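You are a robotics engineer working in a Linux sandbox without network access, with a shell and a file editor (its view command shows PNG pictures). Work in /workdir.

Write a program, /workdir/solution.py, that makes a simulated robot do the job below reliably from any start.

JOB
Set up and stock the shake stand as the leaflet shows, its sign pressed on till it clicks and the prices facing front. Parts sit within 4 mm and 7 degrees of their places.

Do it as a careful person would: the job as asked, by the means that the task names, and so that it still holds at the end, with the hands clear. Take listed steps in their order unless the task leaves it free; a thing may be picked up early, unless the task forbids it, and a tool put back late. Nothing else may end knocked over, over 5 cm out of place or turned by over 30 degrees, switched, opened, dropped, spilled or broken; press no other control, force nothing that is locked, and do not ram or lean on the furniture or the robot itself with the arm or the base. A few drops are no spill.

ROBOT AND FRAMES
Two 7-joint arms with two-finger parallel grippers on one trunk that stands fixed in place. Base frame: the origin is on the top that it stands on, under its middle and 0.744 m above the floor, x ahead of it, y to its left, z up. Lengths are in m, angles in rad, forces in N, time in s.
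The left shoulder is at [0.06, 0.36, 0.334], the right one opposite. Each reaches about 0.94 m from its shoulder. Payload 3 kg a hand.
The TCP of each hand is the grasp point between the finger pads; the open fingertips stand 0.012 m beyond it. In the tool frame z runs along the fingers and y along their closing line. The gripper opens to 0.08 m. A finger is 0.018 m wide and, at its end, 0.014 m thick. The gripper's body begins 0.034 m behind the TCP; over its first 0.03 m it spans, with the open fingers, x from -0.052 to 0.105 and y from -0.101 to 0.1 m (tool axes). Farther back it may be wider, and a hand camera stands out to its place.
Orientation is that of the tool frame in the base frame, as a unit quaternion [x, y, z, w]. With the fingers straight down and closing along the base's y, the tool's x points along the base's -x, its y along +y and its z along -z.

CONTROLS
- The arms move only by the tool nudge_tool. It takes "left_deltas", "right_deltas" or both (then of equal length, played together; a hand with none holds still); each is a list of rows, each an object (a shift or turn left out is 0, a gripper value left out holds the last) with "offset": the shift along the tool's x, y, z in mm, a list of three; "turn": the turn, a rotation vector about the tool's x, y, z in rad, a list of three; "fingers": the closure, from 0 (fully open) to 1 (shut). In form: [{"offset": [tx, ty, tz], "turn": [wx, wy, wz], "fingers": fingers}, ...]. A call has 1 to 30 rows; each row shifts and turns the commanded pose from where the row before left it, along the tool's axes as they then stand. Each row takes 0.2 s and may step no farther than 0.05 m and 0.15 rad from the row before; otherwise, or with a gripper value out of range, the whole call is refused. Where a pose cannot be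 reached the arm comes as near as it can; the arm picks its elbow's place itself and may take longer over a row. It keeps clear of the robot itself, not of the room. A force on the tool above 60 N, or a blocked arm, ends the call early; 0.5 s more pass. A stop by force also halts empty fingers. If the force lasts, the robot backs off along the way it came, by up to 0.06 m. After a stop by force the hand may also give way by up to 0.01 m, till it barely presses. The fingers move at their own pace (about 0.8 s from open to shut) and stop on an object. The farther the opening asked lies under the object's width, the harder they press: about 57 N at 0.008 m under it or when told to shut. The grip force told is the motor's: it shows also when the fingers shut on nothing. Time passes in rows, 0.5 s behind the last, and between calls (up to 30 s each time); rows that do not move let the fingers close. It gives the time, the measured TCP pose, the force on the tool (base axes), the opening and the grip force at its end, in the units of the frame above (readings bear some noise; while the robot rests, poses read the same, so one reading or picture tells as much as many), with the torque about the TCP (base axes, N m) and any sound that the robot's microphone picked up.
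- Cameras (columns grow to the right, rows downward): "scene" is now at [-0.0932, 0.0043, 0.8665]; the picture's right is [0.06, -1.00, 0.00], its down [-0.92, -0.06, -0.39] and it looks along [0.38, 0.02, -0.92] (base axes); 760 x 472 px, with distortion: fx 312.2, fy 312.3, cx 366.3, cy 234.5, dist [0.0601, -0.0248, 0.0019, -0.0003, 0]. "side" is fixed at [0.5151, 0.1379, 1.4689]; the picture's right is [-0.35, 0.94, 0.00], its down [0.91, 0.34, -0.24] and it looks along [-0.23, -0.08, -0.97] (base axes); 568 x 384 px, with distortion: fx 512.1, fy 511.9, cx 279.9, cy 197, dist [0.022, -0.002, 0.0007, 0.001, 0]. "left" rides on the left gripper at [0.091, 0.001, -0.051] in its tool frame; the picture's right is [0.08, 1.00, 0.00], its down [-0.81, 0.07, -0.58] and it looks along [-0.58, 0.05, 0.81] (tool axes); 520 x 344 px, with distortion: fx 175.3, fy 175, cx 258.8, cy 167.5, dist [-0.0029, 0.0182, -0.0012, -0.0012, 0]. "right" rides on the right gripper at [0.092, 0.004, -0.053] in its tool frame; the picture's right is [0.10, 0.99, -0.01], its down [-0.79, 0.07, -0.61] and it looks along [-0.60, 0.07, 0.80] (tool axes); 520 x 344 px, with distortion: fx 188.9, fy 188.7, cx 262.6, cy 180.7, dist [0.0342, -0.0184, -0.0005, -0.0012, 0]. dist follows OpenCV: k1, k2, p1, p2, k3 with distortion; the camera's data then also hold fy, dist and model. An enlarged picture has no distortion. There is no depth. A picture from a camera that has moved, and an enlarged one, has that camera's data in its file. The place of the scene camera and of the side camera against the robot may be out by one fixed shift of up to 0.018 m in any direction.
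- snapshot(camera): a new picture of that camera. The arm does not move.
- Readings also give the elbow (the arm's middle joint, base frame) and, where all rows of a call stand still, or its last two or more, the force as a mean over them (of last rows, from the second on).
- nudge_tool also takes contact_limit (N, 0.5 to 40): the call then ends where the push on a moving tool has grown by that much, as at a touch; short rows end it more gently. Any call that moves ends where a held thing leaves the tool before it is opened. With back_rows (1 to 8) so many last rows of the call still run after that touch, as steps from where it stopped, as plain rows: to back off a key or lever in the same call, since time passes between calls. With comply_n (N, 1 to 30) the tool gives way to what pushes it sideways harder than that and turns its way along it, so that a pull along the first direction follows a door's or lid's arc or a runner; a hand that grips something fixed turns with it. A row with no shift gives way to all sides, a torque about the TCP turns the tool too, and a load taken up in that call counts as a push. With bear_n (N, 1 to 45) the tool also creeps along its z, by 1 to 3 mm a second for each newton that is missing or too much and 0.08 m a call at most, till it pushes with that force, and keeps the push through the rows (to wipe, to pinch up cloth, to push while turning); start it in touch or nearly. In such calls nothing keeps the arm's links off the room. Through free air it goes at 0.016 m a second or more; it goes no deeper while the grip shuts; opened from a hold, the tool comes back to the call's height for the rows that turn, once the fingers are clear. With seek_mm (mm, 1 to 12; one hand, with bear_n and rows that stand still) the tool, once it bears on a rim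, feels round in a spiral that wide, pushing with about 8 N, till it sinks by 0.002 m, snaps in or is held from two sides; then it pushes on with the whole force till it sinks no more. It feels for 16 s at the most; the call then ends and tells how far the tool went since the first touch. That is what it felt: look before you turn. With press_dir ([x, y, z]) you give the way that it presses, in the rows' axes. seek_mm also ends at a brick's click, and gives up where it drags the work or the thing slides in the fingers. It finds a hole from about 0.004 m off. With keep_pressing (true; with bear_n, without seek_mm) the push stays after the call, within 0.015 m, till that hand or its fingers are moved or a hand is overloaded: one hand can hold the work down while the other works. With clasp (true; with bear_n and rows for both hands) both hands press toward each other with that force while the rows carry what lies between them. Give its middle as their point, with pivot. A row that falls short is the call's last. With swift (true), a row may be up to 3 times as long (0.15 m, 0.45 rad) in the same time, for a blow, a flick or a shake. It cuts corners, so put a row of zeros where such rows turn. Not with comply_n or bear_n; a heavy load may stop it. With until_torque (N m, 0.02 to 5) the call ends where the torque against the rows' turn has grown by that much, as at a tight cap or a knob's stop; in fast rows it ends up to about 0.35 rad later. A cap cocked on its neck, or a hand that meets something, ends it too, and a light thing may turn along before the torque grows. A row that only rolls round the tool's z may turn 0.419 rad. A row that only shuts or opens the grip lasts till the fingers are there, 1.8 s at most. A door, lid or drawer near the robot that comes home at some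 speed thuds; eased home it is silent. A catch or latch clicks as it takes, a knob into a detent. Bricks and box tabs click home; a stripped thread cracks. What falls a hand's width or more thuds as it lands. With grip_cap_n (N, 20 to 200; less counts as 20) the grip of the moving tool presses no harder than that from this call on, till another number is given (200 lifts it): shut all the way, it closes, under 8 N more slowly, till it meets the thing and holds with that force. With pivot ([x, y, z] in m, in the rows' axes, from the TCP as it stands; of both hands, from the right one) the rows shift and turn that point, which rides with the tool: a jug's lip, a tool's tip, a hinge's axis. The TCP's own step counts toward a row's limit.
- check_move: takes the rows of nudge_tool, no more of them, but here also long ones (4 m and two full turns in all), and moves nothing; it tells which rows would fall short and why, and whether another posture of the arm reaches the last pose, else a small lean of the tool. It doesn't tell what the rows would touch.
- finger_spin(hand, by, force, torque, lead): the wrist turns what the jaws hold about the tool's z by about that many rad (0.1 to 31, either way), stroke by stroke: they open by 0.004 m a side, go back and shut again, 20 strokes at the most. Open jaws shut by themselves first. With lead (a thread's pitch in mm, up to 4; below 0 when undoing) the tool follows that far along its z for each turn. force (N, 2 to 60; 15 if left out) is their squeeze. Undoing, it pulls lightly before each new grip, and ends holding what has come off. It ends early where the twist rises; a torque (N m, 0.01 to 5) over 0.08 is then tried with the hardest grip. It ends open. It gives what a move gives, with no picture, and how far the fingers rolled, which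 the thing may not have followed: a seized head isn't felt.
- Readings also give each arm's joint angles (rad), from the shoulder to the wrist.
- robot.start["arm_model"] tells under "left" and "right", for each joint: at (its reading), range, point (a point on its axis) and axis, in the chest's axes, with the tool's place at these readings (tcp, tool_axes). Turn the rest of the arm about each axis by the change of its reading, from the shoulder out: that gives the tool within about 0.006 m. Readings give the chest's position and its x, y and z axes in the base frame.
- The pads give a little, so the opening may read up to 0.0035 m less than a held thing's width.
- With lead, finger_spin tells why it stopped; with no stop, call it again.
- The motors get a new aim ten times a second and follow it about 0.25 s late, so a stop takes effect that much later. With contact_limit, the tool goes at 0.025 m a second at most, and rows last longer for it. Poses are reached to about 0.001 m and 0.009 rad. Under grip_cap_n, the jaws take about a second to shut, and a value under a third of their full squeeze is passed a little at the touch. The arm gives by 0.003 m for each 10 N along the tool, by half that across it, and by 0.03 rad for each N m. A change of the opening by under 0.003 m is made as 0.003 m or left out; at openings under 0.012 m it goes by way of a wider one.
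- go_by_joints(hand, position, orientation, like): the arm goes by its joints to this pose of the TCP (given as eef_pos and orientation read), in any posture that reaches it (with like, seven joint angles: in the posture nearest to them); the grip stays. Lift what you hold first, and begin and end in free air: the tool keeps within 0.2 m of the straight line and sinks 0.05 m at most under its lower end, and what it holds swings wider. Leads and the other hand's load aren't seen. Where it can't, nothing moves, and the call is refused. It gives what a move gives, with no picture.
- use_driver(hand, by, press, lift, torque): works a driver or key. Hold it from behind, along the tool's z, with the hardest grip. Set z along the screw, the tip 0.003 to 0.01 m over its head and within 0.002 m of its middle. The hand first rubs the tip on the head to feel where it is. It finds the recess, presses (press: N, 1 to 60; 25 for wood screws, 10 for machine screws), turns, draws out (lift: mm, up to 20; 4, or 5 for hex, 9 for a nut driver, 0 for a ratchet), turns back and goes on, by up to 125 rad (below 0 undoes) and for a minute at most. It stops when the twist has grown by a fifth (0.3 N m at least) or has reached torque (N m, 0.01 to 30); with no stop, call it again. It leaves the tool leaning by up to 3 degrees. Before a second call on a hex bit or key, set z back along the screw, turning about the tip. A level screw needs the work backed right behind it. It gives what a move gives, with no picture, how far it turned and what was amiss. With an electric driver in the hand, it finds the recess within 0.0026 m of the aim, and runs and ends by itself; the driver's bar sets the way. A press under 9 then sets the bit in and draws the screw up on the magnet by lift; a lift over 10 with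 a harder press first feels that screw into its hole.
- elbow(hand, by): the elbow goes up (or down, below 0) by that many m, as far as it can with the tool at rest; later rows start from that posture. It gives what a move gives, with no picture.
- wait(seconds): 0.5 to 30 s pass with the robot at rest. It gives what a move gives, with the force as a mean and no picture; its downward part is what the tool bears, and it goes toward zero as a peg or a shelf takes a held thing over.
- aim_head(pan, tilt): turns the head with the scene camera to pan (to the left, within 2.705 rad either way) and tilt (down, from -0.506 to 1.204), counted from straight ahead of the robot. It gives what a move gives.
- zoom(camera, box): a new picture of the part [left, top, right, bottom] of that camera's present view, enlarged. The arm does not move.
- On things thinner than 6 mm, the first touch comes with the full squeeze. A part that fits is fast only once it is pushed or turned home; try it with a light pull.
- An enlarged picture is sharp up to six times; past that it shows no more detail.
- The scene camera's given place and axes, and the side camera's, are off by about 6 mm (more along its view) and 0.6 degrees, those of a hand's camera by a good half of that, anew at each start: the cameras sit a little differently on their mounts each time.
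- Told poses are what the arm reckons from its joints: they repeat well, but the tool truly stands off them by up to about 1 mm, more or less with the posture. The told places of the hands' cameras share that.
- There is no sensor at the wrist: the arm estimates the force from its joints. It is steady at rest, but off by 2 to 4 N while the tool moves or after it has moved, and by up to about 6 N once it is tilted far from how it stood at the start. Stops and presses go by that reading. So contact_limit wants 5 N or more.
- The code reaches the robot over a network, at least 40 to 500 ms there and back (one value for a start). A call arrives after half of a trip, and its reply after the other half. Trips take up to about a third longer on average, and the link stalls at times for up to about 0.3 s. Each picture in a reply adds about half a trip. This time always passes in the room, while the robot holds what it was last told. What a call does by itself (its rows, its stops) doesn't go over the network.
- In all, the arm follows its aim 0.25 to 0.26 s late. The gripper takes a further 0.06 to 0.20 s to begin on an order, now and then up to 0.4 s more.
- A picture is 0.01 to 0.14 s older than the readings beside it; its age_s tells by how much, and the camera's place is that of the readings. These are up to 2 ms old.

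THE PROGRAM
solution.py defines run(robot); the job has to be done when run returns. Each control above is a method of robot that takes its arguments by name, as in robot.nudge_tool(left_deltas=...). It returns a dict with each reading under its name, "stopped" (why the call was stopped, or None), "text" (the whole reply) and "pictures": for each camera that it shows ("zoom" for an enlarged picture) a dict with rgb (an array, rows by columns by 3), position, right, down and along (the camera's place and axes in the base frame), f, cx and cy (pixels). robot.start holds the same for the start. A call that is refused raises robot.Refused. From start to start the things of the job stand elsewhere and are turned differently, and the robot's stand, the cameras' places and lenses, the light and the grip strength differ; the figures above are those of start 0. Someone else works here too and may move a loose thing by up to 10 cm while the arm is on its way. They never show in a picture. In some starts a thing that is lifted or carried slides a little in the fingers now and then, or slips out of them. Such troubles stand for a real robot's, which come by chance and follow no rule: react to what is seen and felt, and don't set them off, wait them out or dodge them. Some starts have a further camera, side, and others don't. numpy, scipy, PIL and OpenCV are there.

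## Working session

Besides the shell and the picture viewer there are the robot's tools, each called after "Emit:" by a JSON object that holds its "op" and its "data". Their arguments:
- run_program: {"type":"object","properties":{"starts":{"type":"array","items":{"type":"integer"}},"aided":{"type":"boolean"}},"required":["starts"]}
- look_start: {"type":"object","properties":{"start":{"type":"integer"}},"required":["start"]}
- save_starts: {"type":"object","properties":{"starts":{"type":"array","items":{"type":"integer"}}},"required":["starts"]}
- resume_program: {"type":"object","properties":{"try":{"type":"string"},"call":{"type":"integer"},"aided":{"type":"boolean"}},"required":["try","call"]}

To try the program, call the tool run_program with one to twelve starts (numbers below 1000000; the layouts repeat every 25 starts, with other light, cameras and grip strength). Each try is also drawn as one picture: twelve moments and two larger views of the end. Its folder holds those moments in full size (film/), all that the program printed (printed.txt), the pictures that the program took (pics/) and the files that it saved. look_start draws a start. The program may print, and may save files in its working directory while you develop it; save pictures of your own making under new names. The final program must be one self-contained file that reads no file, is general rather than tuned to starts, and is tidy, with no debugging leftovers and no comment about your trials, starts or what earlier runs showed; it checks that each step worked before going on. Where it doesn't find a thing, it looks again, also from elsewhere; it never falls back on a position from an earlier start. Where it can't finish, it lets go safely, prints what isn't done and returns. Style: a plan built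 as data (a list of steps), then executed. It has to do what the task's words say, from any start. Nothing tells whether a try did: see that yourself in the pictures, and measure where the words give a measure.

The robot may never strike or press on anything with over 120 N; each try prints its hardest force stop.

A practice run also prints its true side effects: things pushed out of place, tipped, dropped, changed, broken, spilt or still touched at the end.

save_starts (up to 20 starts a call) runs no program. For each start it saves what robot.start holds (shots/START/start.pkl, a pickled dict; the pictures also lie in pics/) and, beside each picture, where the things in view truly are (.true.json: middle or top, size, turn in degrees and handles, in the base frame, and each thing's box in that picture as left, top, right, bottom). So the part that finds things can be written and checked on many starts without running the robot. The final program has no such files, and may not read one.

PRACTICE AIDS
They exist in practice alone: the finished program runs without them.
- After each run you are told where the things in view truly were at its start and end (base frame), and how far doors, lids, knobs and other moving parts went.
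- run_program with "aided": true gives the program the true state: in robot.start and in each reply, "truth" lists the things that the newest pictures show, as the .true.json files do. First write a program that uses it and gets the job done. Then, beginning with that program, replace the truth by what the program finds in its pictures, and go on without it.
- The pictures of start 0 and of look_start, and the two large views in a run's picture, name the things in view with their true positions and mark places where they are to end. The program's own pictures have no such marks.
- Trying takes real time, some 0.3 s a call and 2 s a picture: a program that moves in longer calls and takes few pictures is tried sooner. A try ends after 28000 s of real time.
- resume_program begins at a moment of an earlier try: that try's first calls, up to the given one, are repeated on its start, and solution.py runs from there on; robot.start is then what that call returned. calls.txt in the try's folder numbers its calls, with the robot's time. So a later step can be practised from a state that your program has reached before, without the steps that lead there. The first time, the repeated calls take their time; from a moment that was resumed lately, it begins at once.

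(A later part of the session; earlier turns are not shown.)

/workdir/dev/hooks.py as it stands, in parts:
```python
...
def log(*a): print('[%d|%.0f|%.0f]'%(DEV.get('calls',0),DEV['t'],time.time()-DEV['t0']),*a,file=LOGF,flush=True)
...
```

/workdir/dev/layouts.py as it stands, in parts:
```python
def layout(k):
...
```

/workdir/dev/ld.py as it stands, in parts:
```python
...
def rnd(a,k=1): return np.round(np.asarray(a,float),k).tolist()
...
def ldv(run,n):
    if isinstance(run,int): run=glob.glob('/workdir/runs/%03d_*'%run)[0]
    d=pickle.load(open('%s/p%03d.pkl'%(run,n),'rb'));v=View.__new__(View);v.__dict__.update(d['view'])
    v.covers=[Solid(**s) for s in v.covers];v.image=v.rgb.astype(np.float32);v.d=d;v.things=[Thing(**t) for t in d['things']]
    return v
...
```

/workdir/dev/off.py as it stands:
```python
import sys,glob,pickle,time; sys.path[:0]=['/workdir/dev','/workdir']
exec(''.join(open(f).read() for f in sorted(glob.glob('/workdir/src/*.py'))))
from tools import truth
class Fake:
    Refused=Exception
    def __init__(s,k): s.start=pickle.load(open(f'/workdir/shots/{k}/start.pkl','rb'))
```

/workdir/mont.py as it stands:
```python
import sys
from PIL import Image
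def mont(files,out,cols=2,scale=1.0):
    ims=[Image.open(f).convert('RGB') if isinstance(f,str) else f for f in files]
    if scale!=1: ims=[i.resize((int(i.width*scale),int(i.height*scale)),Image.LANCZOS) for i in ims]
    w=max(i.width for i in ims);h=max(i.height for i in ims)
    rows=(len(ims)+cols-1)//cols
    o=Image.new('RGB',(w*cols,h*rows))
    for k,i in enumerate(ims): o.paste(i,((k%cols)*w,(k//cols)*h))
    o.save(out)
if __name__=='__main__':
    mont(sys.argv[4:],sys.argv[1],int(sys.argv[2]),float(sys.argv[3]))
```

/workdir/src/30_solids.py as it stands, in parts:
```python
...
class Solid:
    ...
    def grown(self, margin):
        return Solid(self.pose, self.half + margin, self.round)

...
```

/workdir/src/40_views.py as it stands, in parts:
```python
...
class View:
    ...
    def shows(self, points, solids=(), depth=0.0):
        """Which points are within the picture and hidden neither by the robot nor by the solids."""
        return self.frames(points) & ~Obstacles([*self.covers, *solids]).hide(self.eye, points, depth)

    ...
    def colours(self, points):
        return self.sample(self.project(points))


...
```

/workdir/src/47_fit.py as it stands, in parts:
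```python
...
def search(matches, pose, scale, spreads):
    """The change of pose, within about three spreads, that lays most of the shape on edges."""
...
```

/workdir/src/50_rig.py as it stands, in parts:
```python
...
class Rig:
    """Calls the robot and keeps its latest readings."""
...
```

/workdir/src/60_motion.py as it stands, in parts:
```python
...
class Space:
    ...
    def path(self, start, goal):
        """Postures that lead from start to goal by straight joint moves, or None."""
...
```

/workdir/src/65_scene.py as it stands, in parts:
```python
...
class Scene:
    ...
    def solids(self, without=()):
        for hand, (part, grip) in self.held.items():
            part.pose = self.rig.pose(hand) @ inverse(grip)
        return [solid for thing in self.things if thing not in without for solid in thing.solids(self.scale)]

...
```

Emit:
{"op": "run_program", "data": {"starts": [2,0,4,7,8,9,10,11,27,28,30,31], "aided": true}}

```text
start 2: the program ran to its end; ended at 330 s after 195 calls; force stops 0; side effects: none; picture: runs/019_start2/film.png
truly, at the start (base frame, m): stand base middle [0.374, 0.146, 0.014], turned -8.0 degrees; punched back panel middle [0.465, 0.477, 0.071], turned -55.0 degrees; lane divider middle [0.346, 0.558, 0.025], turned 125.0 degrees; lane divider middle [0.502, 0.338, 0.025], turned 125.0 degrees; price ticket middle [0.379, 0.416, 0.017], turned 125.0 degrees; shake bottle middle [0.202, 0.236, 0.052], turned -97.0 degrees; shake bottle middle [0.464, -0.112, 0.052], turned -81.0 degrees; price ticket middle [0.422, 0.355, 0.017], turned 125.0 degrees; shake bottle middle [0.24, -0.074, 0.052], turned -119.0 degrees; shake bottle middle [0.231, -0.258, 0.052], turned -136.0 degrees;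 price ticket middle [0.336, 0.477, 0.017], turned 125.0 degrees; shake bottle middle [0.354, -0.214, 0.052], turned -113.0 degrees; shake bottle middle [0.432, -0.031, 0.052], turned 145.0 degrees; header sign middle [0.428, 0.451, 0.025], turned 125.0 degrees; stand leaflet middle [0.649, -0.168, 0.122], turned -89.0 degrees; slotted block middle [0.424, 0.448, -0.001], turned -55.0 degrees
truly, at the end (base frame, m): stand base middle [0.374, 0.146, 0.014], turned -8.0 degrees; punched back panel middle [0.463, 0.476, 0.07], turned -55.0 degrees; lane divider middle [0.347, 0.558, 0.025], turned 125.0 degrees; lane divider middle [0.501, 0.338, 0.025], turned 125.0 degrees; price ticket middle [0.378, 0.417, 0.017], turned 125.0 degrees; shake bottle middle [0.202, 0.235, 0.052], turned -97.0 degrees; shake bottle middle [0.463, -0.111, 0.052], turned -82.0 degrees; price ticket middle [0.422, 0.356, 0.017], turned 125.0 degrees; shake bottle middle [0.241, -0.074, 0.052], turned -118.0 degrees; shake bottle middle [0.229, -0.259, 0.052], turned -136.0 degrees; price ticket middle [0.336, 0.478, 0.017], turned 125.0 degrees; shake bottle middle [0.354, -0.214, 0.052], turned -114.0 degrees; shake bottle middle [0.432, -0.03, 0.052], turned 145.0 degrees; header sign middle [0.428, 0.451, 0.025], turned 125.0 degrees; slotted block middle [0.424, 0.448, -0.001], turned -55.0 degrees; calculator middle [0.613, 0.57, 0.0], turned -35.0 degrees
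truly, parts that move: stapler arm turns from 0 (shut) to 9 (open) degrees: -0 at the start, -0 to -0 on the way, -0 at the end

start 0: the program ran to its end; ended at 6 s after 4 calls; force stops 1, the hardest at 90 N; side effects: none; picture: runs/019_start0/film.png
truly, at the start (base frame, m): stand base middle [0.211, 0.008, 0.018], turned 61.0 degrees; punched back panel middle [0.323, 0.4, 0.072], turned -85.0 degrees; lane divider middle [0.266, 0.523, 0.029], turned 95.0 degrees; lane divider middle [0.286, 0.269, 0.029], turned 95.0 degrees; price ticket middle [0.224, 0.392, 0.021], turned 95.0 degrees; shake bottle middle [0.287, -0.166, 0.054], turned -8.0 degrees; shake bottle middle [0.321, -0.284, 0.054], turned -148.0 degrees; price ticket middle [0.229, 0.321, 0.021], turned 95.0 degrees; shake bottle middle [0.147, -0.44, 0.054], turned 87.0 degrees; shake bottle middle [0.277, -0.395, 0.054], turned -165.0 degrees; price ticket middle [0.218, 0.462, 0.021], turned 95.0 degrees; shake bottle middle [0.199, -0.165, 0.054], turned 156.0 degrees; shake bottle middle [0.376, -0.199, 0.054], turned 61.0 degrees; header sign middle [0.28, 0.396, 0.029], turned 95.0 degrees; stand leaflet middle [0.515, -0.3, 0.12], turned -94.0 degrees
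truly, at the end (base frame, m): stand base middle [0.211, 0.008, 0.018], turned 61.0 degrees; punched back panel middle [0.323, 0.4, 0.072], turned -85.0 degrees; lane divider middle [0.266, 0.523, 0.029], turned 95.0 degrees; lane divider middle [0.286, 0.269, 0.029], turned 95.0 degrees; price ticket middle [0.224, 0.392, 0.021], turned 95.0 degrees; shake bottle middle [0.287, -0.166, 0.054], turned -8.0 degrees; shake bottle middle [0.321, -0.284, 0.054], turned -148.0 degrees; price ticket middle [0.229, 0.321, 0.021], turned 95.0 degrees; shake bottle middle [0.147, -0.44, 0.054], turned 87.0 degrees; shake bottle middle [0.277, -0.395, 0.054], turned -165.0 degrees; price ticket middle [0.218, 0.462, 0.021], turned 95.0 degrees; shake bottle middle [0.199, -0.165, 0.054], turned 156.0 degrees; shake bottle middle [0.376, -0.199, 0.054], turned 61.0 degrees; header sign middle [0.28, 0.396, 0.029], turned 95.0 degrees; calculator middle [0.544, 0.46, 0.005], turned -26.0 degrees; jerky box middle [0.21, -0.817, 0.005], turned -86.0 degrees

start 4: the program ran to its end; ended at 272 s after 161 calls; force stops 0; side effects: shake berry was dropped, not set down; picture: runs/019_start4/film.png
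truly, at the start (base frame, m): stand base middle [0.184, 0.041, 0.017], turned -91.0 degrees; punched back panel middle [0.309, 0.353, 0.075], turned -106.0 degrees; lane divider middle [0.298, 0.499, 0.028], turned 74.0 degrees; lane divider middle [0.221, 0.236, 0.028], turned 74.0 degrees; price ticket middle [0.206, 0.383, 0.02], turned 74.0 degrees; shake bottle middle [0.459, 0.138, 0.056], turned 89.0 degrees; shake bottle middle [0.326, -0.208, 0.056], turned 3.0 degrees; price ticket middle [0.184, 0.31, 0.02], turned 74.0 degrees; shake bottle middle [0.104, -0.137, 0.056], turned 63.0 degrees; shake bottle middle [0.425, -0.206, 0.056], turned 102.0 degrees; price ticket middle [0.227, 0.456, 0.02], turned 74.0 degrees; shake bottle middle [0.465, -0.065, 0.056], turned -67.0 degrees; shake bottle middle [0.381, 0.052, 0.056], turned -124.0 degrees; header sign middle [0.264, 0.366, 0.028], turned 74.0 degrees; stand leaflet middle [0.631, -0.23, 0.136], turned -89.0 degrees; calculator middle [0.575, 0.53, 0.002], turned -76.0 degrees
truly, at the end (base frame, m): stand base middle [0.184, 0.041, 0.017], turned -91.0 degrees; punched back panel middle [0.307, 0.354, 0.075], turned -106.0 degrees; lane divider middle [0.297, 0.498, 0.028], turned 74.0 degrees; lane divider middle [0.221, 0.236, 0.028], turned 74.0 degrees; price ticket middle [0.206, 0.383, 0.02], turned 74.0 degrees; shake bottle middle [0.457, 0.137, 0.056], turned 89.0 degrees; shake bottle middle [0.325, -0.208, 0.056], turned 3.0 degrees; price ticket middle [0.184, 0.31, 0.02], turned 74.0 degrees; shake bottle middle [0.103, -0.137, 0.056], turned 63.0 degrees; shake bottle middle [0.476, -0.298, 0.056], turned 103.0 degrees; price ticket middle [0.227, 0.456, 0.02], turned 74.0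 degrees; shake bottle middle [0.464, -0.065, 0.056], turned -67.0 degrees; shake bottle middle [0.382, 0.052, 0.056], turned -124.0 degrees; header sign middle [0.264, 0.366, 0.028], turned 74.0 degrees; orange-collared spray head middle [0.424, 0.834, 0.092], turned -89.0 degrees; stand leaflet middle [0.631, -0.23, 0.136], turned -89.0 degrees
truly, parts that move: stapler arm turns from 0 (shut) to 9 (open) degrees: -0 at the start, -0 to -0 on the way, -0 at the end

start 7: the program ran to its end; ended at 9 s after 6 calls; force stops 0; side effects: none; picture: runs/019_start7/film.png
truly, at the start (base frame, m): stand base middle [0.289, 0.181, 0.022], turned -88.0 degrees; punched back panel middle [0.294, 0.526, 0.082], turned -82.0 degrees; lane divider middle [0.22, 0.66, 0.034], turned 98.0 degrees; lane divider middle [0.261, 0.377, 0.034], turned 98.0 degrees; price ticket middle [0.183, 0.511, 0.025], turned 98.0 degrees; shake bottle middle [0.305, 0.023, 0.062], turned -52.0 degrees; shake bottle middle [0.446, 0.091, 0.062], turned 79.0 degrees; price ticket middle [0.194, 0.432, 0.025], turned 98.0 degrees; shake bottle middle [0.32, -0.081, 0.062], turned 157.0 degrees; shake bottle middle [0.364, -0.182, 0.062], turned -142.0 degrees; price ticket middle [0.172, 0.589, 0.025], turned 98.0 degrees; shake bottle middle [0.24, -0.186, 0.062], turned -66.0 degrees; shake bottle middle [0.162, 0.077, 0.062], turned -128.0 degrees; header sign middle [0.246, 0.52, 0.034], turned 98.0 degrees; yellow-collared spray head middle [0.205, 0.896, 0.096], turned -86.0 degrees; yellow trigger middle [0.203, 0.924, 0.142], turned to -0.0 degrees (shut 0.0, open 20.0)
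truly, at the end (base frame, m): stand base middle [0.289, 0.181, 0.022], turned -88.0 degrees; punched back panel middle [0.294, 0.526, 0.082], turned -82.0 degrees; lane divider middle [0.22, 0.66, 0.034], turned 98.0 degrees; lane divider middle [0.261, 0.377, 0.034], turned 98.0 degrees; price ticket middle [0.183, 0.511, 0.025], turned 98.0 degrees; shake bottle middle [0.305, 0.023, 0.062], turned -52.0 degrees; shake bottle middle [0.446, 0.091, 0.062], turned 79.0 degrees; price ticket middle [0.194, 0.432, 0.025], turned 98.0 degrees; shake bottle middle [0.32, -0.081, 0.062], turned 157.0 degrees; shake bottle middle [0.364, -0.182, 0.062], turned -142.0 degrees; price ticket middle [0.172, 0.589, 0.025], turned 98.0 degrees; shake bottle middle [0.24, -0.186, 0.062], turned -66.0 degrees; shake bottle middle [0.162, 0.077, 0.062], turned -128.0 degrees; header sign middle [0.246, 0.52, 0.034], turned 98.0 degrees; yellow-collared spray head middle [0.205, 0.896, 0.096], turned -86.0 degrees; purple-collared spray head middle [0.275, 0.901, 0.096], turned -86.0 degrees
truly, parts that move: yellow trigger turns from 0 (shut) to 20 (open) degrees: -0 at the start, -0 to -0 on the way, -0 at the end

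start 8: the program ran to its end; ended at 296 s after 161 calls; force stops 0; side effects: none; picture: runs/019_start8/film.png
truly, at the start (base frame, m): stand base middle [0.372, 0.088, 0.018], turned 111.0 degrees; punched back panel middle [0.322, 0.372, 0.073], turned -89.0 degrees; lane divider middle [0.271, 0.501, 0.029], turned 91.0 degrees; lane divider middle [0.274, 0.241, 0.029], turned 91.0 degrees; price ticket middle [0.22, 0.37, 0.021], turned 91.0 degrees; shake bottle middle [0.081, 0.077, 0.055], turned -60.0 degrees; shake bottle middle [0.216, -0.263, 0.055], turned -36.0 degrees; price ticket middle [0.221, 0.298, 0.021], turned -89.0 degrees; shake bottle middle [0.348, -0.151, 0.055], turned -172.0 degrees; shake bottle middle [0.319, -0.232, 0.055], turned -75.0 degrees; price ticket middle [0.219, 0.443, 0.021], turned 91.0 degrees; shake bottle middle [0.181, -0.121, 0.055], turned 11.0 degrees; shake bottle middle [0.198, 0.155, 0.055], turned 77.0 degrees; header sign middle [0.277, 0.371, 0.029], turned 91.0 degrees; stand leaflet middle [0.629, -0.128, 0.134], turned -84.0 degrees; slotted block middle [0.273, 0.371, 0.004], turned -89.0 degrees
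truly, at the end (base frame, m): stand base middle [0.372, 0.088, 0.018], turned 111.0 degrees; punched back panel middle [0.319, 0.372, 0.073], turned -89.0 degrees; lane divider middle [0.272, 0.501, 0.029], turned 91.0 degrees; lane divider middle [0.275, 0.241, 0.029], turned 91.0 degrees; price ticket middle [0.22, 0.37, 0.021], turned 91.0 degrees; shake bottle middle [0.083, 0.077, 0.055], turned -60.0 degrees; shake bottle middle [0.216, -0.265, 0.055], turned -36.0 degrees; price ticket middle [0.221, 0.298, 0.021], turned -89.0 degrees; shake bottle middle [0.347, -0.151, 0.055], turned -172.0 degrees; shake bottle middle [0.319, -0.232, 0.055], turned -75.0 degrees; price ticket middle [0.219, 0.442, 0.021], turned 91.0 degrees; shake bottle middle [0.18, -0.121, 0.055], turned 11.0 degrees; shake bottle middle [0.201, 0.153, 0.055], turned 76.0 degrees; header sign middle [0.277, 0.371, 0.029], turned 91.0 degrees; yellow-collared spray head middle [0.226, 0.855, 0.094], turned -85.0 degrees; slotted block middle [0.273, 0.371, 0.004], turned -89.0 degrees

start 9: the program ran to its end; ended at 54 s after 27 calls; force stops 0; side effects: none; picture: runs/019_start9/film.png
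truly, at the start (base frame, m): stand base middle [0.281, 0.098, 0.014], turned -125.0 degrees; punched back panel middle [0.356, 0.39, 0.069], turned -89.0 degrees; lane divider middle [0.304, 0.52, 0.025], turned 91.0 degrees; lane divider middle [0.308, 0.258, 0.025], turned 91.0 degrees; price ticket middle [0.253, 0.388, 0.017], turned 91.0 degrees; shake bottle middle [0.352, -0.11, 0.051], turned -148.0 degrees; shake bottle middle [0.269, -0.128, 0.051], turned -152.0 degrees; price ticket middle [0.254, 0.315, 0.017], turned 91.0 degrees; shake bottle middle [0.13, -0.077, 0.051], turned 160.0 degrees; shake bottle middle [0.35, -0.226, 0.051], turned 82.0 degrees; price ticket middle [0.252, 0.461, 0.017], turned 91.0 degrees; shake bottle middle [0.448, -0.262, 0.051], turned 92.0 degrees; shake bottle middle [0.353, -0.378, 0.051], turned -115.0 degrees; header sign middle [0.311, 0.389, 0.025], turned 91.0 degrees; stand leaflet middle [0.609, -0.273, 0.126], turned -92.0 degrees; stapler arm middle [0.632, -0.625, 0.029], turned to -0.0 degrees (shut 0.0, open 9.0)
truly, at the end (base frame, m): stand base middle [0.281, 0.098, 0.014], turned -125.0 degrees; punched back panel middle [0.353, 0.389, 0.069], turned -89.0 degrees; lane divider middle [0.304, 0.52, 0.025], turned 91.0 degrees; lane divider middle [0.308, 0.258, 0.025], turned 91.0 degrees; price ticket middle [0.253, 0.388, 0.017], turned 91.0 degrees; shake bottle middle [0.352, -0.11, 0.051], turned -148.0 degrees; shake bottle middle [0.269, -0.128, 0.051], turned -152.0 degrees; price ticket middle [0.254, 0.315, 0.017], turned 91.0 degrees; shake bottle middle [0.13, -0.077, 0.051], turned 160.0 degrees; shake bottle middle [0.35, -0.226, 0.051], turned 82.0 degrees; price ticket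 middle [0.252, 0.461, 0.017], turned 91.0 degrees; shake bottle middle [0.448, -0.262, 0.051], turned 92.0 degrees; shake bottle middle [0.353, -0.378, 0.051], turned -115.0 degrees; header sign middle [0.311, 0.389, 0.025], turned 91.0 degrees; purple-collared spray head middle [0.371, 0.816, 0.09], turned -90.0 degrees; orange-collared spray head middle [0.441, 0.816, 0.09], turned -90.0 degrees
truly, parts that move: stapler arm turns from 0 (shut) to 9 (open) degrees: -0 at the start, -0 to -0 on the way, -0 at the end

start 10: the program ran to its end; ended at 310 s after 157 calls; force stops 0; side effects: none; picture: runs/019_start10/film.png
truly, at the start (base frame, m): stand base middle [0.321, 0.131, 0.02], turned 97.0 degrees; punched back panel middle [0.338, 0.414, 0.078], turned -95.0 degrees; lane divider middle [0.299, 0.556, 0.031], turned 85.0 degrees; lane divider middle [0.273, 0.281, 0.031], turned 85.0 degrees; price ticket middle [0.23, 0.424, 0.023], turned 85.0 degrees; shake bottle middle [0.376, -0.053, 0.059], turned 16.0 degrees; shake bottle middle [0.242, -0.142, 0.059], turned 35.0 degrees; price ticket middle [0.223, 0.347, 0.023], turned 85.0 degrees; shake bottle middle [0.452, -0.352, 0.059], turned -126.0 degrees; shake bottle middle [0.175, -0.264, 0.059], turned 146.0 degrees; price ticket middle [0.237, 0.501, 0.023], turned 85.0 degrees; shake bottle middle [0.491, -0.147, 0.059], turned 155.0 degrees; shake bottle middle [0.273, -0.056, 0.059], turned 138.0 degrees; header sign middle [0.291, 0.418, 0.031], turned 85.0 degrees; stand leaflet middle [0.656, -0.22, 0.12], turned -86.0 degrees; slotted block middle [0.286, 0.419, 0.004], turned -95.0 degrees
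truly, at the end (base frame, m): stand base middle [0.321, 0.131, 0.02], turned 97.0 degrees; punched back panel middle [0.336, 0.413, 0.078], turned -95.0 degrees; lane divider middle [0.3, 0.556, 0.031], turned 84.0 degrees; lane divider middle [0.273, 0.28, 0.031], turned 85.0 degrees; price ticket middle [0.23, 0.424, 0.023], turned 85.0 degrees; shake bottle middle [0.376, -0.053, 0.059], turned 16.0 degrees; shake bottle middle [0.242, -0.142, 0.059], turned 35.0 degrees; price ticket middle [0.223, 0.347, 0.023], turned 85.0 degrees; shake bottle middle [0.452, -0.351, 0.059], turned -126.0 degrees; shake bottle middle [0.175, -0.264, 0.059], turned 146.0 degrees; price ticket middle [0.237, 0.501, 0.023], turned 85.0 degrees; shake bottle middle [0.491, -0.147, 0.059], turned 155.0 degrees; shake bottle middle [0.272, -0.055, 0.059], turned 138.0 degrees; header sign middle [0.291, 0.418, 0.031], turned 85.0 degrees; slotted block middle [0.286, 0.418, 0.004], turned -95.0 degrees; purple-collared spray head middle [0.334, 0.827, 0.094], turned -86.0 degrees
truly, parts that move: stapler arm turns from 0 (shut) to 9 (open) degrees: -0 at the start, -0 to -0 on the way, -0 at the end

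start 11: the program ran to its end; ended at 262 s after 142 calls; force stops 0; side effects: none; picture: runs/019_start11/film.png
truly, at the start (base frame, m): stand base middle [0.321, 0.01, 0.023], turned -76.0 degrees; punched back panel middle [0.292, 0.328, 0.083], turned -98.0 degrees; lane divider middle [0.259, 0.475, 0.035], turned 82.0 degrees; lane divider middle [0.218, 0.196, 0.035], turned 82.0 degrees; price ticket middle [0.182, 0.344, 0.026], turned 82.0 degrees; shake bottle middle [0.18, -0.232, 0.063], turned 2.0 degrees; shake bottle middle [0.457, 0.121, 0.063], turned 30.0 degrees; price ticket middle [0.171, 0.267, 0.026], turned 82.0 degrees; shake bottle middle [0.428, -0.274, 0.063], turned 96.0 degrees; shake bottle middle [0.474, -0.16, 0.063], turned 84.0 degrees; price ticket middle [0.193, 0.422, 0.026], turned 82.0 degrees; shake bottle middle [0.291, -0.403, 0.063], turned -108.0 degrees; shake bottle middle [0.291, -0.184, 0.063], turned 105.0 degrees; header sign middle [0.244, 0.335, 0.035], turned 82.0 degrees; stand leaflet middle [0.67, -0.233, 0.141], turned -88.0 degrees; slotted block middle [0.239, 0.336, 0.007], turned -98.0 degrees
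truly, at the end (base frame, m): stand base middle [0.321, 0.01, 0.023], turned -76.0 degrees; punched back panel middle [0.29, 0.328, 0.082], turned -98.0 degrees; lane divider middle [0.26, 0.475, 0.035], turned 82.0 degrees; lane divider middle [0.218, 0.196, 0.035], turned 82.0 degrees; price ticket middle [0.182, 0.344, 0.026], turned 82.0 degrees; shake bottle middle [0.18, -0.232, 0.063], turned 1.0 degrees; shake bottle middle [0.458, 0.123, 0.063], turned 30.0 degrees; price ticket middle [0.171, 0.267, 0.026], turned 82.0 degrees; shake bottle middle [0.428, -0.275, 0.063], turned 96.0 degrees; shake bottle middle [0.474, -0.16, 0.063], turned 84.0 degrees; price ticket middle [0.193, 0.422, 0.026], turned 82.0 degrees; shake bottle middle [0.292, -0.402, 0.063], turned -108.0 degrees; shake bottle middle [0.29, -0.184, 0.063], turned 105.0 degrees; header sign middle [0.244, 0.335, 0.035], turned 82.0 degrees; stand leaflet middle [0.67, -0.233, 0.141], turned -88.0 degrees

start 27: the program ran to its end; ended at 389 s after 197 calls; force stops 0; side effects: none; picture: runs/019_start27/film.png
truly, at the start (base frame, m): stand base middle [0.374, 0.146, 0.014], turned -8.0 degrees; punched back panel middle [0.465, 0.477, 0.071], turned -55.0 degrees; lane divider middle [0.346, 0.558, 0.025], turned 125.0 degrees; lane divider middle [0.502, 0.338, 0.025], turned 125.0 degrees; price ticket middle [0.379, 0.416, 0.017], turned 125.0 degrees; shake bottle middle [0.202, 0.236, 0.052], turned -97.0 degrees; shake bottle middle [0.464, -0.112, 0.052], turned -81.0 degrees; price ticket middle [0.422, 0.355, 0.017], turned 125.0 degrees; shake bottle middle [0.24, -0.074, 0.052], turned -119.0 degrees; shake bottle middle [0.231, -0.258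, 0.052], turned -136.0 degrees; price ticket middle [0.336, 0.477, 0.017], turned 125.0 degrees; shake bottle middle [0.354, -0.214, 0.052], turned -113.0 degrees; shake bottle middle [0.432, -0.031, 0.052], turned 145.0 degrees; header sign middle [0.428, 0.451, 0.025], turned 125.0 degrees; stand leaflet middle [0.649, -0.168, 0.122], turned -89.0 degrees; slotted block middle [0.424, 0.448, -0.001], turned -55.0 degrees
truly, at the end (base frame, m): stand base middle [0.374, 0.146, 0.014], turned -8.0 degrees; punched back panel middle [0.464, 0.476, 0.07], turned -55.0 degrees; lane divider middle [0.347, 0.559, 0.025], turned 125.0 degrees; lane divider middle [0.502, 0.339, 0.025], turned 125.0 degrees; price ticket middle [0.379, 0.416, 0.017], turned 125.0 degrees; shake bottle middle [0.205, 0.236, 0.052], turned -96.0 degrees; shake bottle middle [0.464, -0.112, 0.052], turned -81.0 degrees; price ticket middle [0.422, 0.356, 0.017], turned 125.0 degrees; shake bottle middle [0.241, -0.075, 0.052], turned -119.0 degrees; shake bottle middle [0.23, -0.258, 0.052], turned -136.0 degrees; price ticket middle [0.336, 0.479, 0.017], turned 126.0 degrees; shake bottle middle [0.353, -0.213, 0.052], turned -113.0 degrees; shake bottle middle [0.432, -0.031, 0.052], turned 145.0 degrees; header sign middle [0.428, 0.451, 0.025], turned 125.0 degrees; slotted block middle [0.424, 0.449, -0.001], turned -55.0 degrees; calculator middle [0.613, 0.57, 0.0], turned -35.0 degrees
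truly, parts that move: stapler arm turns from 0 (shut) to 9 (open) degrees: -0 at the start, -0 to -0 on the way, -0 at the end

start 28: the program ran to its end; ended at 400 s after 204 calls; force stops 0; side effects: none; picture: runs/019_start28/film.png
truly, at the start (base frame, m): stand base middle [0.4, 0.125, 0.015], turned 0.0 degrees; punched back panel middle [0.375, 0.404, 0.071], turned -87.0 degrees; lane divider middle [0.317, 0.535, 0.026], turned 93.0 degrees; lane divider middle [0.332, 0.268, 0.026], turned 93.0 degrees; price ticket middle [0.27, 0.398, 0.018], turned 93.0 degrees; shake bottle middle [0.398, -0.167, 0.053], turned 34.0 degrees; shake bottle middle [0.221, -0.007, 0.053], turned -12.0 degrees; price ticket middle [0.274, 0.324, 0.018], turned 93.0 degrees; shake bottle middle [0.099, -0.167, 0.053], turned 17.0 degrees; shake bottle middle [0.205, -0.259, 0.053], turned 100.0 degrees; price ticket middle [0.266, 0.472, 0.018], turned 93.0 degrees; shake bottle middle [0.314, -0.051, 0.053], turned 154.0 degrees; shake bottle middle [0.361, -0.289, 0.053], turned 79.0 degrees; header sign middle [0.329, 0.402, 0.026], turned 93.0 degrees; stand leaflet middle [0.628, -0.252, 0.135], turned -91.0 degrees; calculator middle [0.677, 0.495, 0.001], turned -72.0 degrees
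truly, at the end (base frame, m): stand base middle [0.4, 0.125, 0.015], turned 0.0 degrees; punched back panel middle [0.372, 0.404, 0.071], turned -87.0 degrees; lane divider middle [0.316, 0.535, 0.026], turned 93.0 degrees; lane divider middle [0.332, 0.268, 0.026], turned 93.0 degrees; price ticket middle [0.27, 0.399, 0.018], turned 93.0 degrees; shake bottle middle [0.398, -0.168, 0.053], turned 34.0 degrees; shake bottle middle [0.221, -0.007, 0.053], turned -12.0 degrees; price ticket middle [0.273, 0.325, 0.018], turned 93.0 degrees; shake bottle middle [0.099, -0.167, 0.053], turned 17.0 degrees; shake bottle middle [0.205, -0.26, 0.053], turned 100.0 degrees; price ticket middle [0.265, 0.473, 0.018], turned 93.0 degrees; shake bottle middle [0.315, -0.051, 0.053], turned 154.0 degrees; shake bottle middle [0.361, -0.288, 0.053], turned 78.0 degrees; header sign middle [0.329, 0.402, 0.026], turned 93.0 degrees; slotted block middle [0.324, 0.402, 0.0], turned -87.0 degrees

start 30: the program ran to its end; ended at 324 s after 202 calls; force stops 0; side effects: none; picture: runs/019_start30/film.png
truly, at the start (base frame, m): stand base middle [0.392, -0.178, 0.02], turned 106.0 degrees; punched back panel middle [0.503, 0.143, 0.073], turned -70.0 degrees; lane divider middle [0.416, 0.244, 0.03], turned 110.0 degrees; lane divider middle [0.502, 0.01, 0.03], turned 110.0 degrees; price ticket middle [0.411, 0.109, 0.023], turned 110.0 degrees; shake bottle middle [0.248, -0.358, 0.055], turned 93.0 degrees; shake bottle middle [0.172, -0.616, 0.055], turned -103.0 degrees; price ticket middle [0.435, 0.044, 0.023], turned 110.0 degrees; shake bottle middle [0.293, -0.434, 0.055], turned -85.0 degrees; shake bottle middle [0.347, -0.507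, 0.055], turned 24.0 degrees; price ticket middle [0.387, 0.174, 0.023], turned 110.0 degrees; shake bottle middle [0.378, -0.662, 0.055], turned 5.0 degrees; shake bottle middle [0.421, -0.383, 0.055], turned 109.0 degrees; header sign middle [0.463, 0.129, 0.03], turned 110.0 degrees; stand leaflet middle [0.63, -0.555, 0.14], turned -90.0 degrees; slotted block middle [0.459, 0.127, 0.006], turned -70.0 degrees
truly, at the end (base frame, m): stand base middle [0.392, -0.178, 0.02], turned 106.0 degrees; punched back panel middle [0.5, 0.143, 0.073], turned -70.0 degrees; lane divider middle [0.415, 0.244, 0.03], turned 110.0 degrees; lane divider middle [0.501, 0.01, 0.03], turned 110.0 degrees; price ticket middle [0.41, 0.11, 0.023], turned 110.0 degrees; shake bottle middle [0.249, -0.357, 0.055], turned 93.0 degrees; shake bottle middle [0.172, -0.616, 0.055], turned -103.0 degrees; price ticket middle [0.435, 0.045, 0.023], turned 110.0 degrees; shake bottle middle [0.294, -0.435, 0.055], turned -85.0 degrees; shake bottle middle [0.347, -0.508, 0.055], turned 24.0 degrees; price ticket middle [0.387, 0.175, 0.023], turned 110.0 degrees; shake bottle middle [0.376, -0.662, 0.055], turned 5.0 degrees; shake bottle middle [0.421, -0.384, 0.055], turned 109.0 degrees; header sign middle [0.463, 0.129, 0.03], turned 110.0 degrees; slotted block middle [0.458, 0.127, 0.006], turned -70.0 degrees; calculator middle [0.629, 0.312, 0.008], turned -61.0 degrees
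truly, parts that move: stapler arm turns from 0 (shut) to 9 (open) degrees: -0 at the start, -0 to -0 on the way, -0 at the end

start 31: the program ran to its end; ended at 350 s after 202 calls; force stops 0; side effects: none; picture: runs/019_start31/film.png
truly, at the start (base frame, m): stand base middle [0.385, 0.128, 0.016], turned 139.0 degrees; punched back panel middle [0.443, 0.427, 0.075], turned -120.0 degrees; lane divider middle [0.467, 0.573, 0.028], turned 60.0 degrees; lane divider middle [0.328, 0.333, 0.028], turned 60.0 degrees; price ticket middle [0.349, 0.482, 0.019], turned 60.0 degrees; shake bottle middle [0.367, -0.073, 0.055], turned -141.0 degrees; shake bottle middle [0.233, -0.083, 0.055], turned 93.0 degrees; price ticket middle [0.31, 0.415, 0.019], turned 60.0 degrees; shake bottle middle [0.425, -0.181, 0.055], turned 32.0 degrees; shake bottle middle [0.24, -0.205, 0.055], turned 83.0 degrees; price ticket middle [0.387, 0.548, 0.019], turned 60.0 degrees; shake bottle middle [0.352, -0.308, 0.055], turned -177.0 degrees; shake bottle middle [0.178, 0.121, 0.055], turned -164.0 degrees; header sign middle [0.402, 0.451, 0.028], turned 60.0 degrees; stand leaflet middle [0.598, -0.243, 0.119], turned -99.0 degrees; slotted block middle [0.398, 0.453, 0.001], turned -120.0 degrees
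truly, at the end (base frame, m): stand base middle [0.385, 0.128, 0.016], turned 139.0 degrees; punched back panel middle [0.441, 0.428, 0.075], turned -120.0 degrees; lane divider middle [0.467, 0.573, 0.028], turned 60.0 degrees; lane divider middle [0.328, 0.334, 0.028], turned 60.0 degrees; price ticket middle [0.348, 0.481, 0.019], turned 60.0 degrees; shake bottle middle [0.367, -0.073, 0.055], turned -141.0 degrees; shake bottle middle [0.231, -0.083, 0.055], turned 93.0 degrees; price ticket middle [0.31, 0.415, 0.019], turned 60.0 degrees; shake bottle middle [0.425, -0.182, 0.055], turned 32.0 degrees; shake bottle middle [0.24, -0.204, 0.055], turned 83.0 degrees; price ticket middle [0.388, 0.547, 0.019], turned 60.0 degrees; shake bottle middle [0.354, -0.309, 0.055], turned -177.0 degrees; shake bottle middle [0.177, 0.121, 0.055], turned -164.0 degrees; header sign middle [0.402, 0.451, 0.028], turned 60.0 degrees; slotted block middle [0.398, 0.453, 0.001], turned -120.0 degrees; calculator middle [0.645, 0.561, 0.001], turned -28.0 degrees
truly, parts that move: stapler arm turns from 0 (shut) to 9 (open) degrees: -0 at the start, -0 to -0 on the way, -0 at the end
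```

```bash
cd /workdir; cat > dev/ev.py <<'E'
import sys,glob,re,numpy as np
for d in sorted(glob.glob('runs/%s_*'%sys.argv[1])):
    L=open(d+'/log.txt').read().split('\n');print(d,sum('before' in l for l in L),L[-2][:90]);prev=None
    for l in L:
        m=re.search(r'TRUE (\[.*?\]) yaw (\S+) tilt (\S+)',l)
        if 'before' in l: kind=l.split()[1];prev=np.zeros(4)
        show='EVENT' in l or 'left the tool' in l or 'thud' in l
        if m:
            v=np.array(eval(m[1])+[float(m[3])*0.5]);show|=np.abs(v-prev).max()>(4 if 'before' in l else 2.1);prev=v
        if show: print('  ',kind,l[:130])
E
python3 dev/ev.py 019
```

```text
runs/019_start0 0 
runs/019_start10 9 [155|306|280]    ! nudge_tool stopped in row 1 (left hand): the force on the tool changed 
runs/019_start11 8 [139|258|227]     at [-0.0, 0.0, 20.0] 0.0355 TRUE [-0.3, -0.6, -0.0] yaw 0.0 tilt 0
runs/019_start2 12 [192|325|308]     at [1.0, 0.0, 20.0] 0.045 TRUE [-0.7, 0.6, -0.2] yaw -0.0 tilt 0
   bottle [115|199|193]    ! nudge_tool stopped in row 4 (left hand): the held thing left the tool; the commanded pose is now the measured o
   bottle [115|199|193]     at [-1.0, -0.0, 114.0] 0.0 TRUE [1.6, -0.4, -113.8] yaw -0.1 tilt 0
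   bottle [118|202|196] EVENT drop bottle 9 TRUE [2.1, -0.7, 0.3] yaw 0.0 tilt 0
runs/019_start27 12 [194|384|344]     at [1.0, -0.0, 21.0] 0.0448 TRUE [-0.0, -0.2, 0.4] yaw -0.0 tilt 0
   divider [46|90|91]     at [0.0, 0.0, 30.0] 0.0022 TRUE [-0.6, 0.1, -11.2] yaw -0.0 tilt 0
runs/019_start28 12 [201|394|347]     at [-0.0, 1.0, 20.0] 0.0443 TRUE [-0.3, 0.7, -0.0] yaw -0.2 tilt 0
runs/019_start30 12 [199|320|295]     at [-1.0, -0.0, 20.0] 0.0416 TRUE [-0.5, 0.1, 0.9] yaw -0.0 tilt 0
runs/019_start31 12 [199|346|312]     at [0.0, -0.0, 21.0] 0.0462 TRUE [-0.3, 1.1, -0.3] yaw 0.0 tilt 0
runs/019_start4 9 [158|268|251]     at [0.0, -0.0, 21.0] 0.0346 TRUE [-0.0, 0.0, -0.5] yaw -0.1 tilt 0
   bottle [126|213|203]    ! nudge_tool  thud
runs/019_start7 0 
runs/019_start8 9 [158|291|261]     at [0.0, -1.0, 20.0] 0.0322 TRUE [0.4, -0.8, 0.1] yaw 0.1 tilt 1
runs/019_start9 1 
```

```bash
cd /workdir && grep -E '^\[(11[6-9]|12[0-9])\|' runs/019_start4/log.txt | cut -c1-130; grep -E '^\[(4[3-9]|5[0-3])\|' runs/019_start27/log.txt | cut -c1-130;  grep -E '^\[(11[0-8])\|' runs/019_start2/log.txt | cut -c1-130; for k in 0 7 9; do grep -vE '^ ' runs/019_start$k/log.txt | tail -5 | cut -c1-250; done; cat runs/019_start0/swings.txt
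```

```text
[118|201|191]    shut 0.0342 TRUE [-1.0, 0.2, 0.1] yaw 0.0 tilt 0
[119|202|193]     at [-0.0, 0.0, 30.0] 0.0342 TRUE [-0.8, 0.6, -1.0] yaw -0.2 tilt 0
[120|204|195]     at [-0.0, 0.0, 70.0] 0.0342 TRUE [-0.8, 0.4, -1.0] yaw -0.2 tilt 0
[121|207|198]     at [0.0, -0.0, 160.0] 0.0342 TRUE [-1.2, 0.2, -0.2] yaw -0.2 tilt 0
[122|209|200]     at [49.0, -98.0, 200.0] 0.0342 TRUE [-0.3, 0.7, -0.6] yaw 0.1 tilt 0
[123|210|201]     at [45.0, -88.0, 196.0] 0.0342 TRUE [-0.8, 0.6, -0.8] yaw 0.1 tilt 0
[124|211|202]     at [45.0, -88.0, 194.0] 0.0342 TRUE [-1.2, 0.6, -0.7] yaw 0.1 tilt 0
[126|213|203]    ! nudge_tool  thud
[45|88|88]    shut 0.003 TRUE [-0.3, 0.7, 0.2] yaw 0.0 tilt 0
[46|90|91]     at [0.0, 0.0, 30.0] 0.0022 TRUE [-0.6, 0.1, -11.2] yaw -0.0 tilt 0
[47|92|94]     at [-0.0, 0.0, 70.0] 0.0022 TRUE [0.1, -0.2, -10.8] yaw -0.0 tilt 0
[48|95|97]     at [-0.0, -0.0, 160.0] 0.0022 TRUE [-0.5, -0.6, -10.8] yaw -0.0 tilt 0
[49|97|99]     at [50.0, -99.0, 201.0] 0.0022 TRUE [-0.4, 0.0, -11.3] yaw -0.0 tilt 0
[50|99|101]     at [-0.0, 0.0, 160.0] 0.0022 TRUE [0.1, -0.3, -11.1] yaw -0.2 tilt 0
[51|101|104]     at [0.0, -0.0, 21.0] 0.0022 TRUE [-1.0, -0.3, -10.3] yaw -0.0 tilt 0
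[52|103|107]    ! nudge_tool stopped in row 1 (left hand): the force on the tool changed by as much as was asked; the commanded po
[112|194|188]    shut 0.0329 TRUE [0.7, 0.7, 0.3] yaw 0.0 tilt 0
[113|196|190]     at [0.0, -0.0, 30.0] 0.0329 TRUE [0.7, -0.8, -0.6] yaw -0.2 tilt 0
[114|198|192]     at [-0.0, 0.0, 70.0] 0.0329 TRUE [0.7, -0.5, -0.9] yaw -0.2 tilt 0
[115|199|193]    ! nudge_tool stopped in row 4 (left hand): the held thing left the tool; the commanded pose is now the measured o
[115|199|193]     at [-1.0, -0.0, 114.0] 0.0 TRUE [1.6, -0.4, -113.8] yaw -0.1 tilt 0
[118|202|196] EVENT drop bottle 9 TRUE [2.1, -0.7, 0.3] yaw 0.0 tilt 0
[4|4|5]    ODD POSTURE left [0.499, 0.229, 0.117, 1.766, -0.03, 1.148, 0.627] [-0.35, -0.035, 0.058, 1.933, -0.015, 1.224, 0.314] [0.122, 0.07, 0.091, 1.892, -0.038, 1.143, 0.48]
[4|6|5]    ! go_by_joints stopped (left hand): the force on the tool passed its limit at 90 N (the readings are from after the stop); th None
[4|6|5] Traceback (most recent call last):
<run_path>.Trouble: the left arm was stopped: stopped (left hand): the force on the tool passed its limit at 90 N (the readings are from after the stop); the commanded pose is now the measured one

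[6|8|7] Traceback (most recent call last):
IndexError: list index out of range

[21|39|39]     at [0.0, 0.0, 21.0] 0.0031 TRUE [-0.4, 0.9, -0.0] yaw -0.2 tilt 3
[22|41|41]    ! nudge_tool stopped in row 2 (right hand): the force on the tool changed by as much as was asked; the commanded pose now l None
[27|53|68] Traceback (most recent call last):
<run_path>.Trouble: the left arm has no free way

right [0.021, -0.103, -0.019, 2.183, -0.002, 1.059, 0.002] [-1.2, -0.3, 0.0, 2.1, 0.0, 1.3, 0.0] 3.9
left [0.499, 0.229, 0.117, 1.766, -0.03, 1.148, 0.627] [-0.35, -0.035, 0.058, 1.933, -0.015, 1.224, 0.314] 1.7
```

```bash
cd /workdir && cat > dev/col1.py <<'E'
exec(open('dev/ld.py').read());exec(open('dev/layouts.py').read())
rig=Rig(Fake(0));D=[]
for run in sorted(glob.glob('/workdir/runs/01[789]_*')):
    k=int(run.split('start')[1]);l=layout(k%25);L=l['leaflet'];row={}
    for f in sorted(glob.glob(run+'/p0*.pkl'))[1:]:
        v=ldv(run,int(f[-7:-4]));s=l['s'];S=[x for t in v.things for x in t.solids(s)]
        g=np.array([(x,y,l['z']) for x in np.arange(0.05,L['centre'][0]-0.13,0.015) for y in np.arange(L['centre'][1]-0.1,L['centre'][1]+0.8,0.015)])
        ok=v.shows(g+[0,0,0.0],[x.grown(0.008) for x in S])
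        if ok.sum()>60: row.setdefault(v.camera,[]).append(np.median(v.colours(g[ok][None])[0],0))
    for c,r in row.items():
        r=np.array(r);lr=np.log(r);print(k,c,len(r),rnd(np.median(r,0),0),'lum range',rnd(np.percentile(r[:,1],[0,25,75,100]),0),'r/g',rnd(np.percentile(lr[:,0]-lr[:,1],[0,50,100]),2),'b/g',rnd(np.percentile(lr[:,2]-lr[:,1],[0,50,100]),2))
E
python3 dev/col1.py; python3 - <<'E'
import sys;sys.path[:0]=['/workdir']
from mont import mont
mont(['/workdir/shots/%d/pics/000_%s.png'%(k,c) for k,c in((0,'right'),(1,'right'),(5,'right'),(7,'left'),(36,'right'),(33,'left'))],'/workdir/v/a.png',3)
E
```

```text
5 right 25 [133.0, 135.0, 119.0] lum range [120.0, 129.0, 147.0, 161.0] r/g [-0.04, -0.02, -0.01] b/g [-0.15, -0.14, -0.11]
5 left 24 [115.0, 112.0, 93.0] lum range [88.0, 100.0, 117.0, 127.0] r/g [0.02, 0.03, 0.04] b/g [-0.21, -0.19, -0.17]
1 right 4 [84.0, 92.0, 78.0] lum range [91.0, 92.0, 95.0, 103.0] r/g [-0.1, -0.09, -0.09] b/g [-0.17, -0.17, -0.16]
1 left 14 [97.0, 106.0, 91.0] lum range [91.0, 99.0, 107.0, 111.0] r/g [-0.09, -0.08, -0.07] b/g [-0.15, -0.15, -0.13]
2 right 7 [132.0, 132.0, 107.0] lum range [112.0, 118.0, 133.0, 140.0] r/g [-0.02, -0.01, 0.02] b/g [-0.21, -0.19, -0.18]
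2 left 21 [121.0, 126.0, 107.0] lum range [102.0, 116.0, 130.0, 133.0] r/g [-0.06, -0.05, -0.04] b/g [-0.19, -0.17, -0.15]
2 scene 1 [144.0, 152.0, 125.0] lum range [152.0, 152.0, 152.0, 152.0] r/g [-0.05, -0.05, -0.05] b/g [-0.19, -0.19, -0.19]
3 right 5 [115.0, 120.0, 105.0] lum range [104.0, 107.0, 127.0, 131.0] r/g [-0.07, -0.04, -0.03] b/g [-0.13, -0.13, -0.13]
3 left 30 [93.0, 93.0, 81.0] lum range [52.0, 89.0, 100.0, 115.0] r/g [-0.11, 0.01, 0.05] b/g [-0.15, -0.13, 0.05]
6 right 12 [106.0, 111.0, 94.0] lum range [86.0, 105.0, 118.0, 120.0] r/g [-0.06, -0.05, -0.04] b/g [-0.17, -0.16, -0.14]
6 left 22 [102.0, 110.0, 96.0] lum range [80.0, 106.0, 116.0, 124.0] r/g [-0.09, -0.08, -0.07] b/g [-0.15, -0.13, -0.12]
10 left 3 [83.0, 88.0, 76.0] lum range [73.0, 80.0, 89.0, 90.0] r/g [-0.06, -0.05, -0.05] b/g [-0.16, -0.15, -0.14]
10 right 5 [88.0, 86.0, 83.0] lum range [71.0, 77.0, 88.0, 90.0] r/g [-0.01, 0.01, 0.02] b/g [-0.05, -0.04, -0.03]
11 left 4 [129.0, 130.0, 114.0] lum range [92.0, 119.0, 133.0, 136.0] r/g [-0.03, -0.01, -0.0] b/g [-0.13, -0.13, -0.08]
11 right 4 [111.0, 110.0, 108.0] lum range [89.0, 102.0, 116.0, 121.0] r/g [-0.01, 0.0, 0.01] b/g [-0.04, -0.02, 0.01]
2 left 10 [107.0, 104.0, 93.0] lum range [84.0, 98.0, 111.0, 137.0] r/g [0.01, 0.03, 0.05] b/g [-0.11, -0.1, -0.09]
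2 right 3 [118.0, 118.0, 103.0] lum range [107.0, 112.0, 123.0, 127.0] r/g [-0.0, 0.0, 0.0] b/g [-0.15, -0.14, -0.13]
27 left 9 [98.0, 95.0, 92.0] lum range [69.0, 93.0, 100.0, 112.0] r/g [-0.0, 0.02, 0.03] b/g [-0.05, -0.04, -0.03]
27 right 3 [121.0, 123.0, 107.0] lum range [113.0, 118.0, 125.0, 126.0] r/g [-0.03, -0.02, -0.02] b/g [-0.14, -0.14, -0.13]
28 left 9 [111.0, 114.0, 109.0] lum range [90.0, 107.0, 120.0, 137.0] r/g [-0.03, -0.02, -0.01] b/g [-0.07, -0.05, -0.02]
28 right 3 [107.0, 108.0, 108.0] lum range [87.0, 98.0, 109.0, 109.0] r/g [-0.03, -0.01, -0.01] b/g [-0.0, -0.0, 0.01]
30 left 6 [113.0, 110.0, 104.0] lum range [93.0, 103.0, 122.0, 140.0] r/g [0.02, 0.02, 0.03] b/g [-0.06, -0.06, -0.06]
30 right 6 [145.0, 156.0, 134.0] lum range [135.0, 147.0, 174.0, 180.0] r/g [-0.08, -0.07, -0.07] b/g [-0.16, -0.15, -0.15]
31 left 8 [65.0, 64.0, 57.0] lum range [55.0, 59.0, 65.0, 69.0] r/g [0.01, 0.02, 0.03] b/g [-0.12, -0.11, -0.09]
31 right 3 [91.0, 93.0, 81.0] lum range [85.0, 89.0, 95.0, 97.0] r/g [-0.03, -0.02, -0.02] b/g [-0.13, -0.12, -0.12]
4 right 5 [129.0, 129.0, 116.0] lum range [116.0, 127.0, 136.0, 153.0] r/g [-0.03, 0.0, 0.0] b/g [-0.1, -0.09, -0.08]
4 left 4 [96.0, 94.0, 88.0] lum range [81.0, 90.0, 102.0, 124.0] r/g [0.0, 0.02, 0.03] b/g [-0.08, -0.06, -0.04]
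8 right 4 [109.0, 105.0, 101.0] lum range [101.0, 102.0, 109.0, 112.0] r/g [0.02, 0.03, 0.05] b/g [-0.04, -0.04, -0.03]
8 left 5 [119.0, 112.0, 104.0] lum range [85.0, 102.0, 115.0, 124.0] r/g [0.03, 0.05, 0.06] b/g [-0.09, -0.08, -0.08]
9 right 1 [73.0, 80.0, 70.0] lum range [80.0, 80.0, 80.0, 80.0] r/g [-0.09, -0.09, -0.09] b/g [-0.13, -0.13, -0.13]
```

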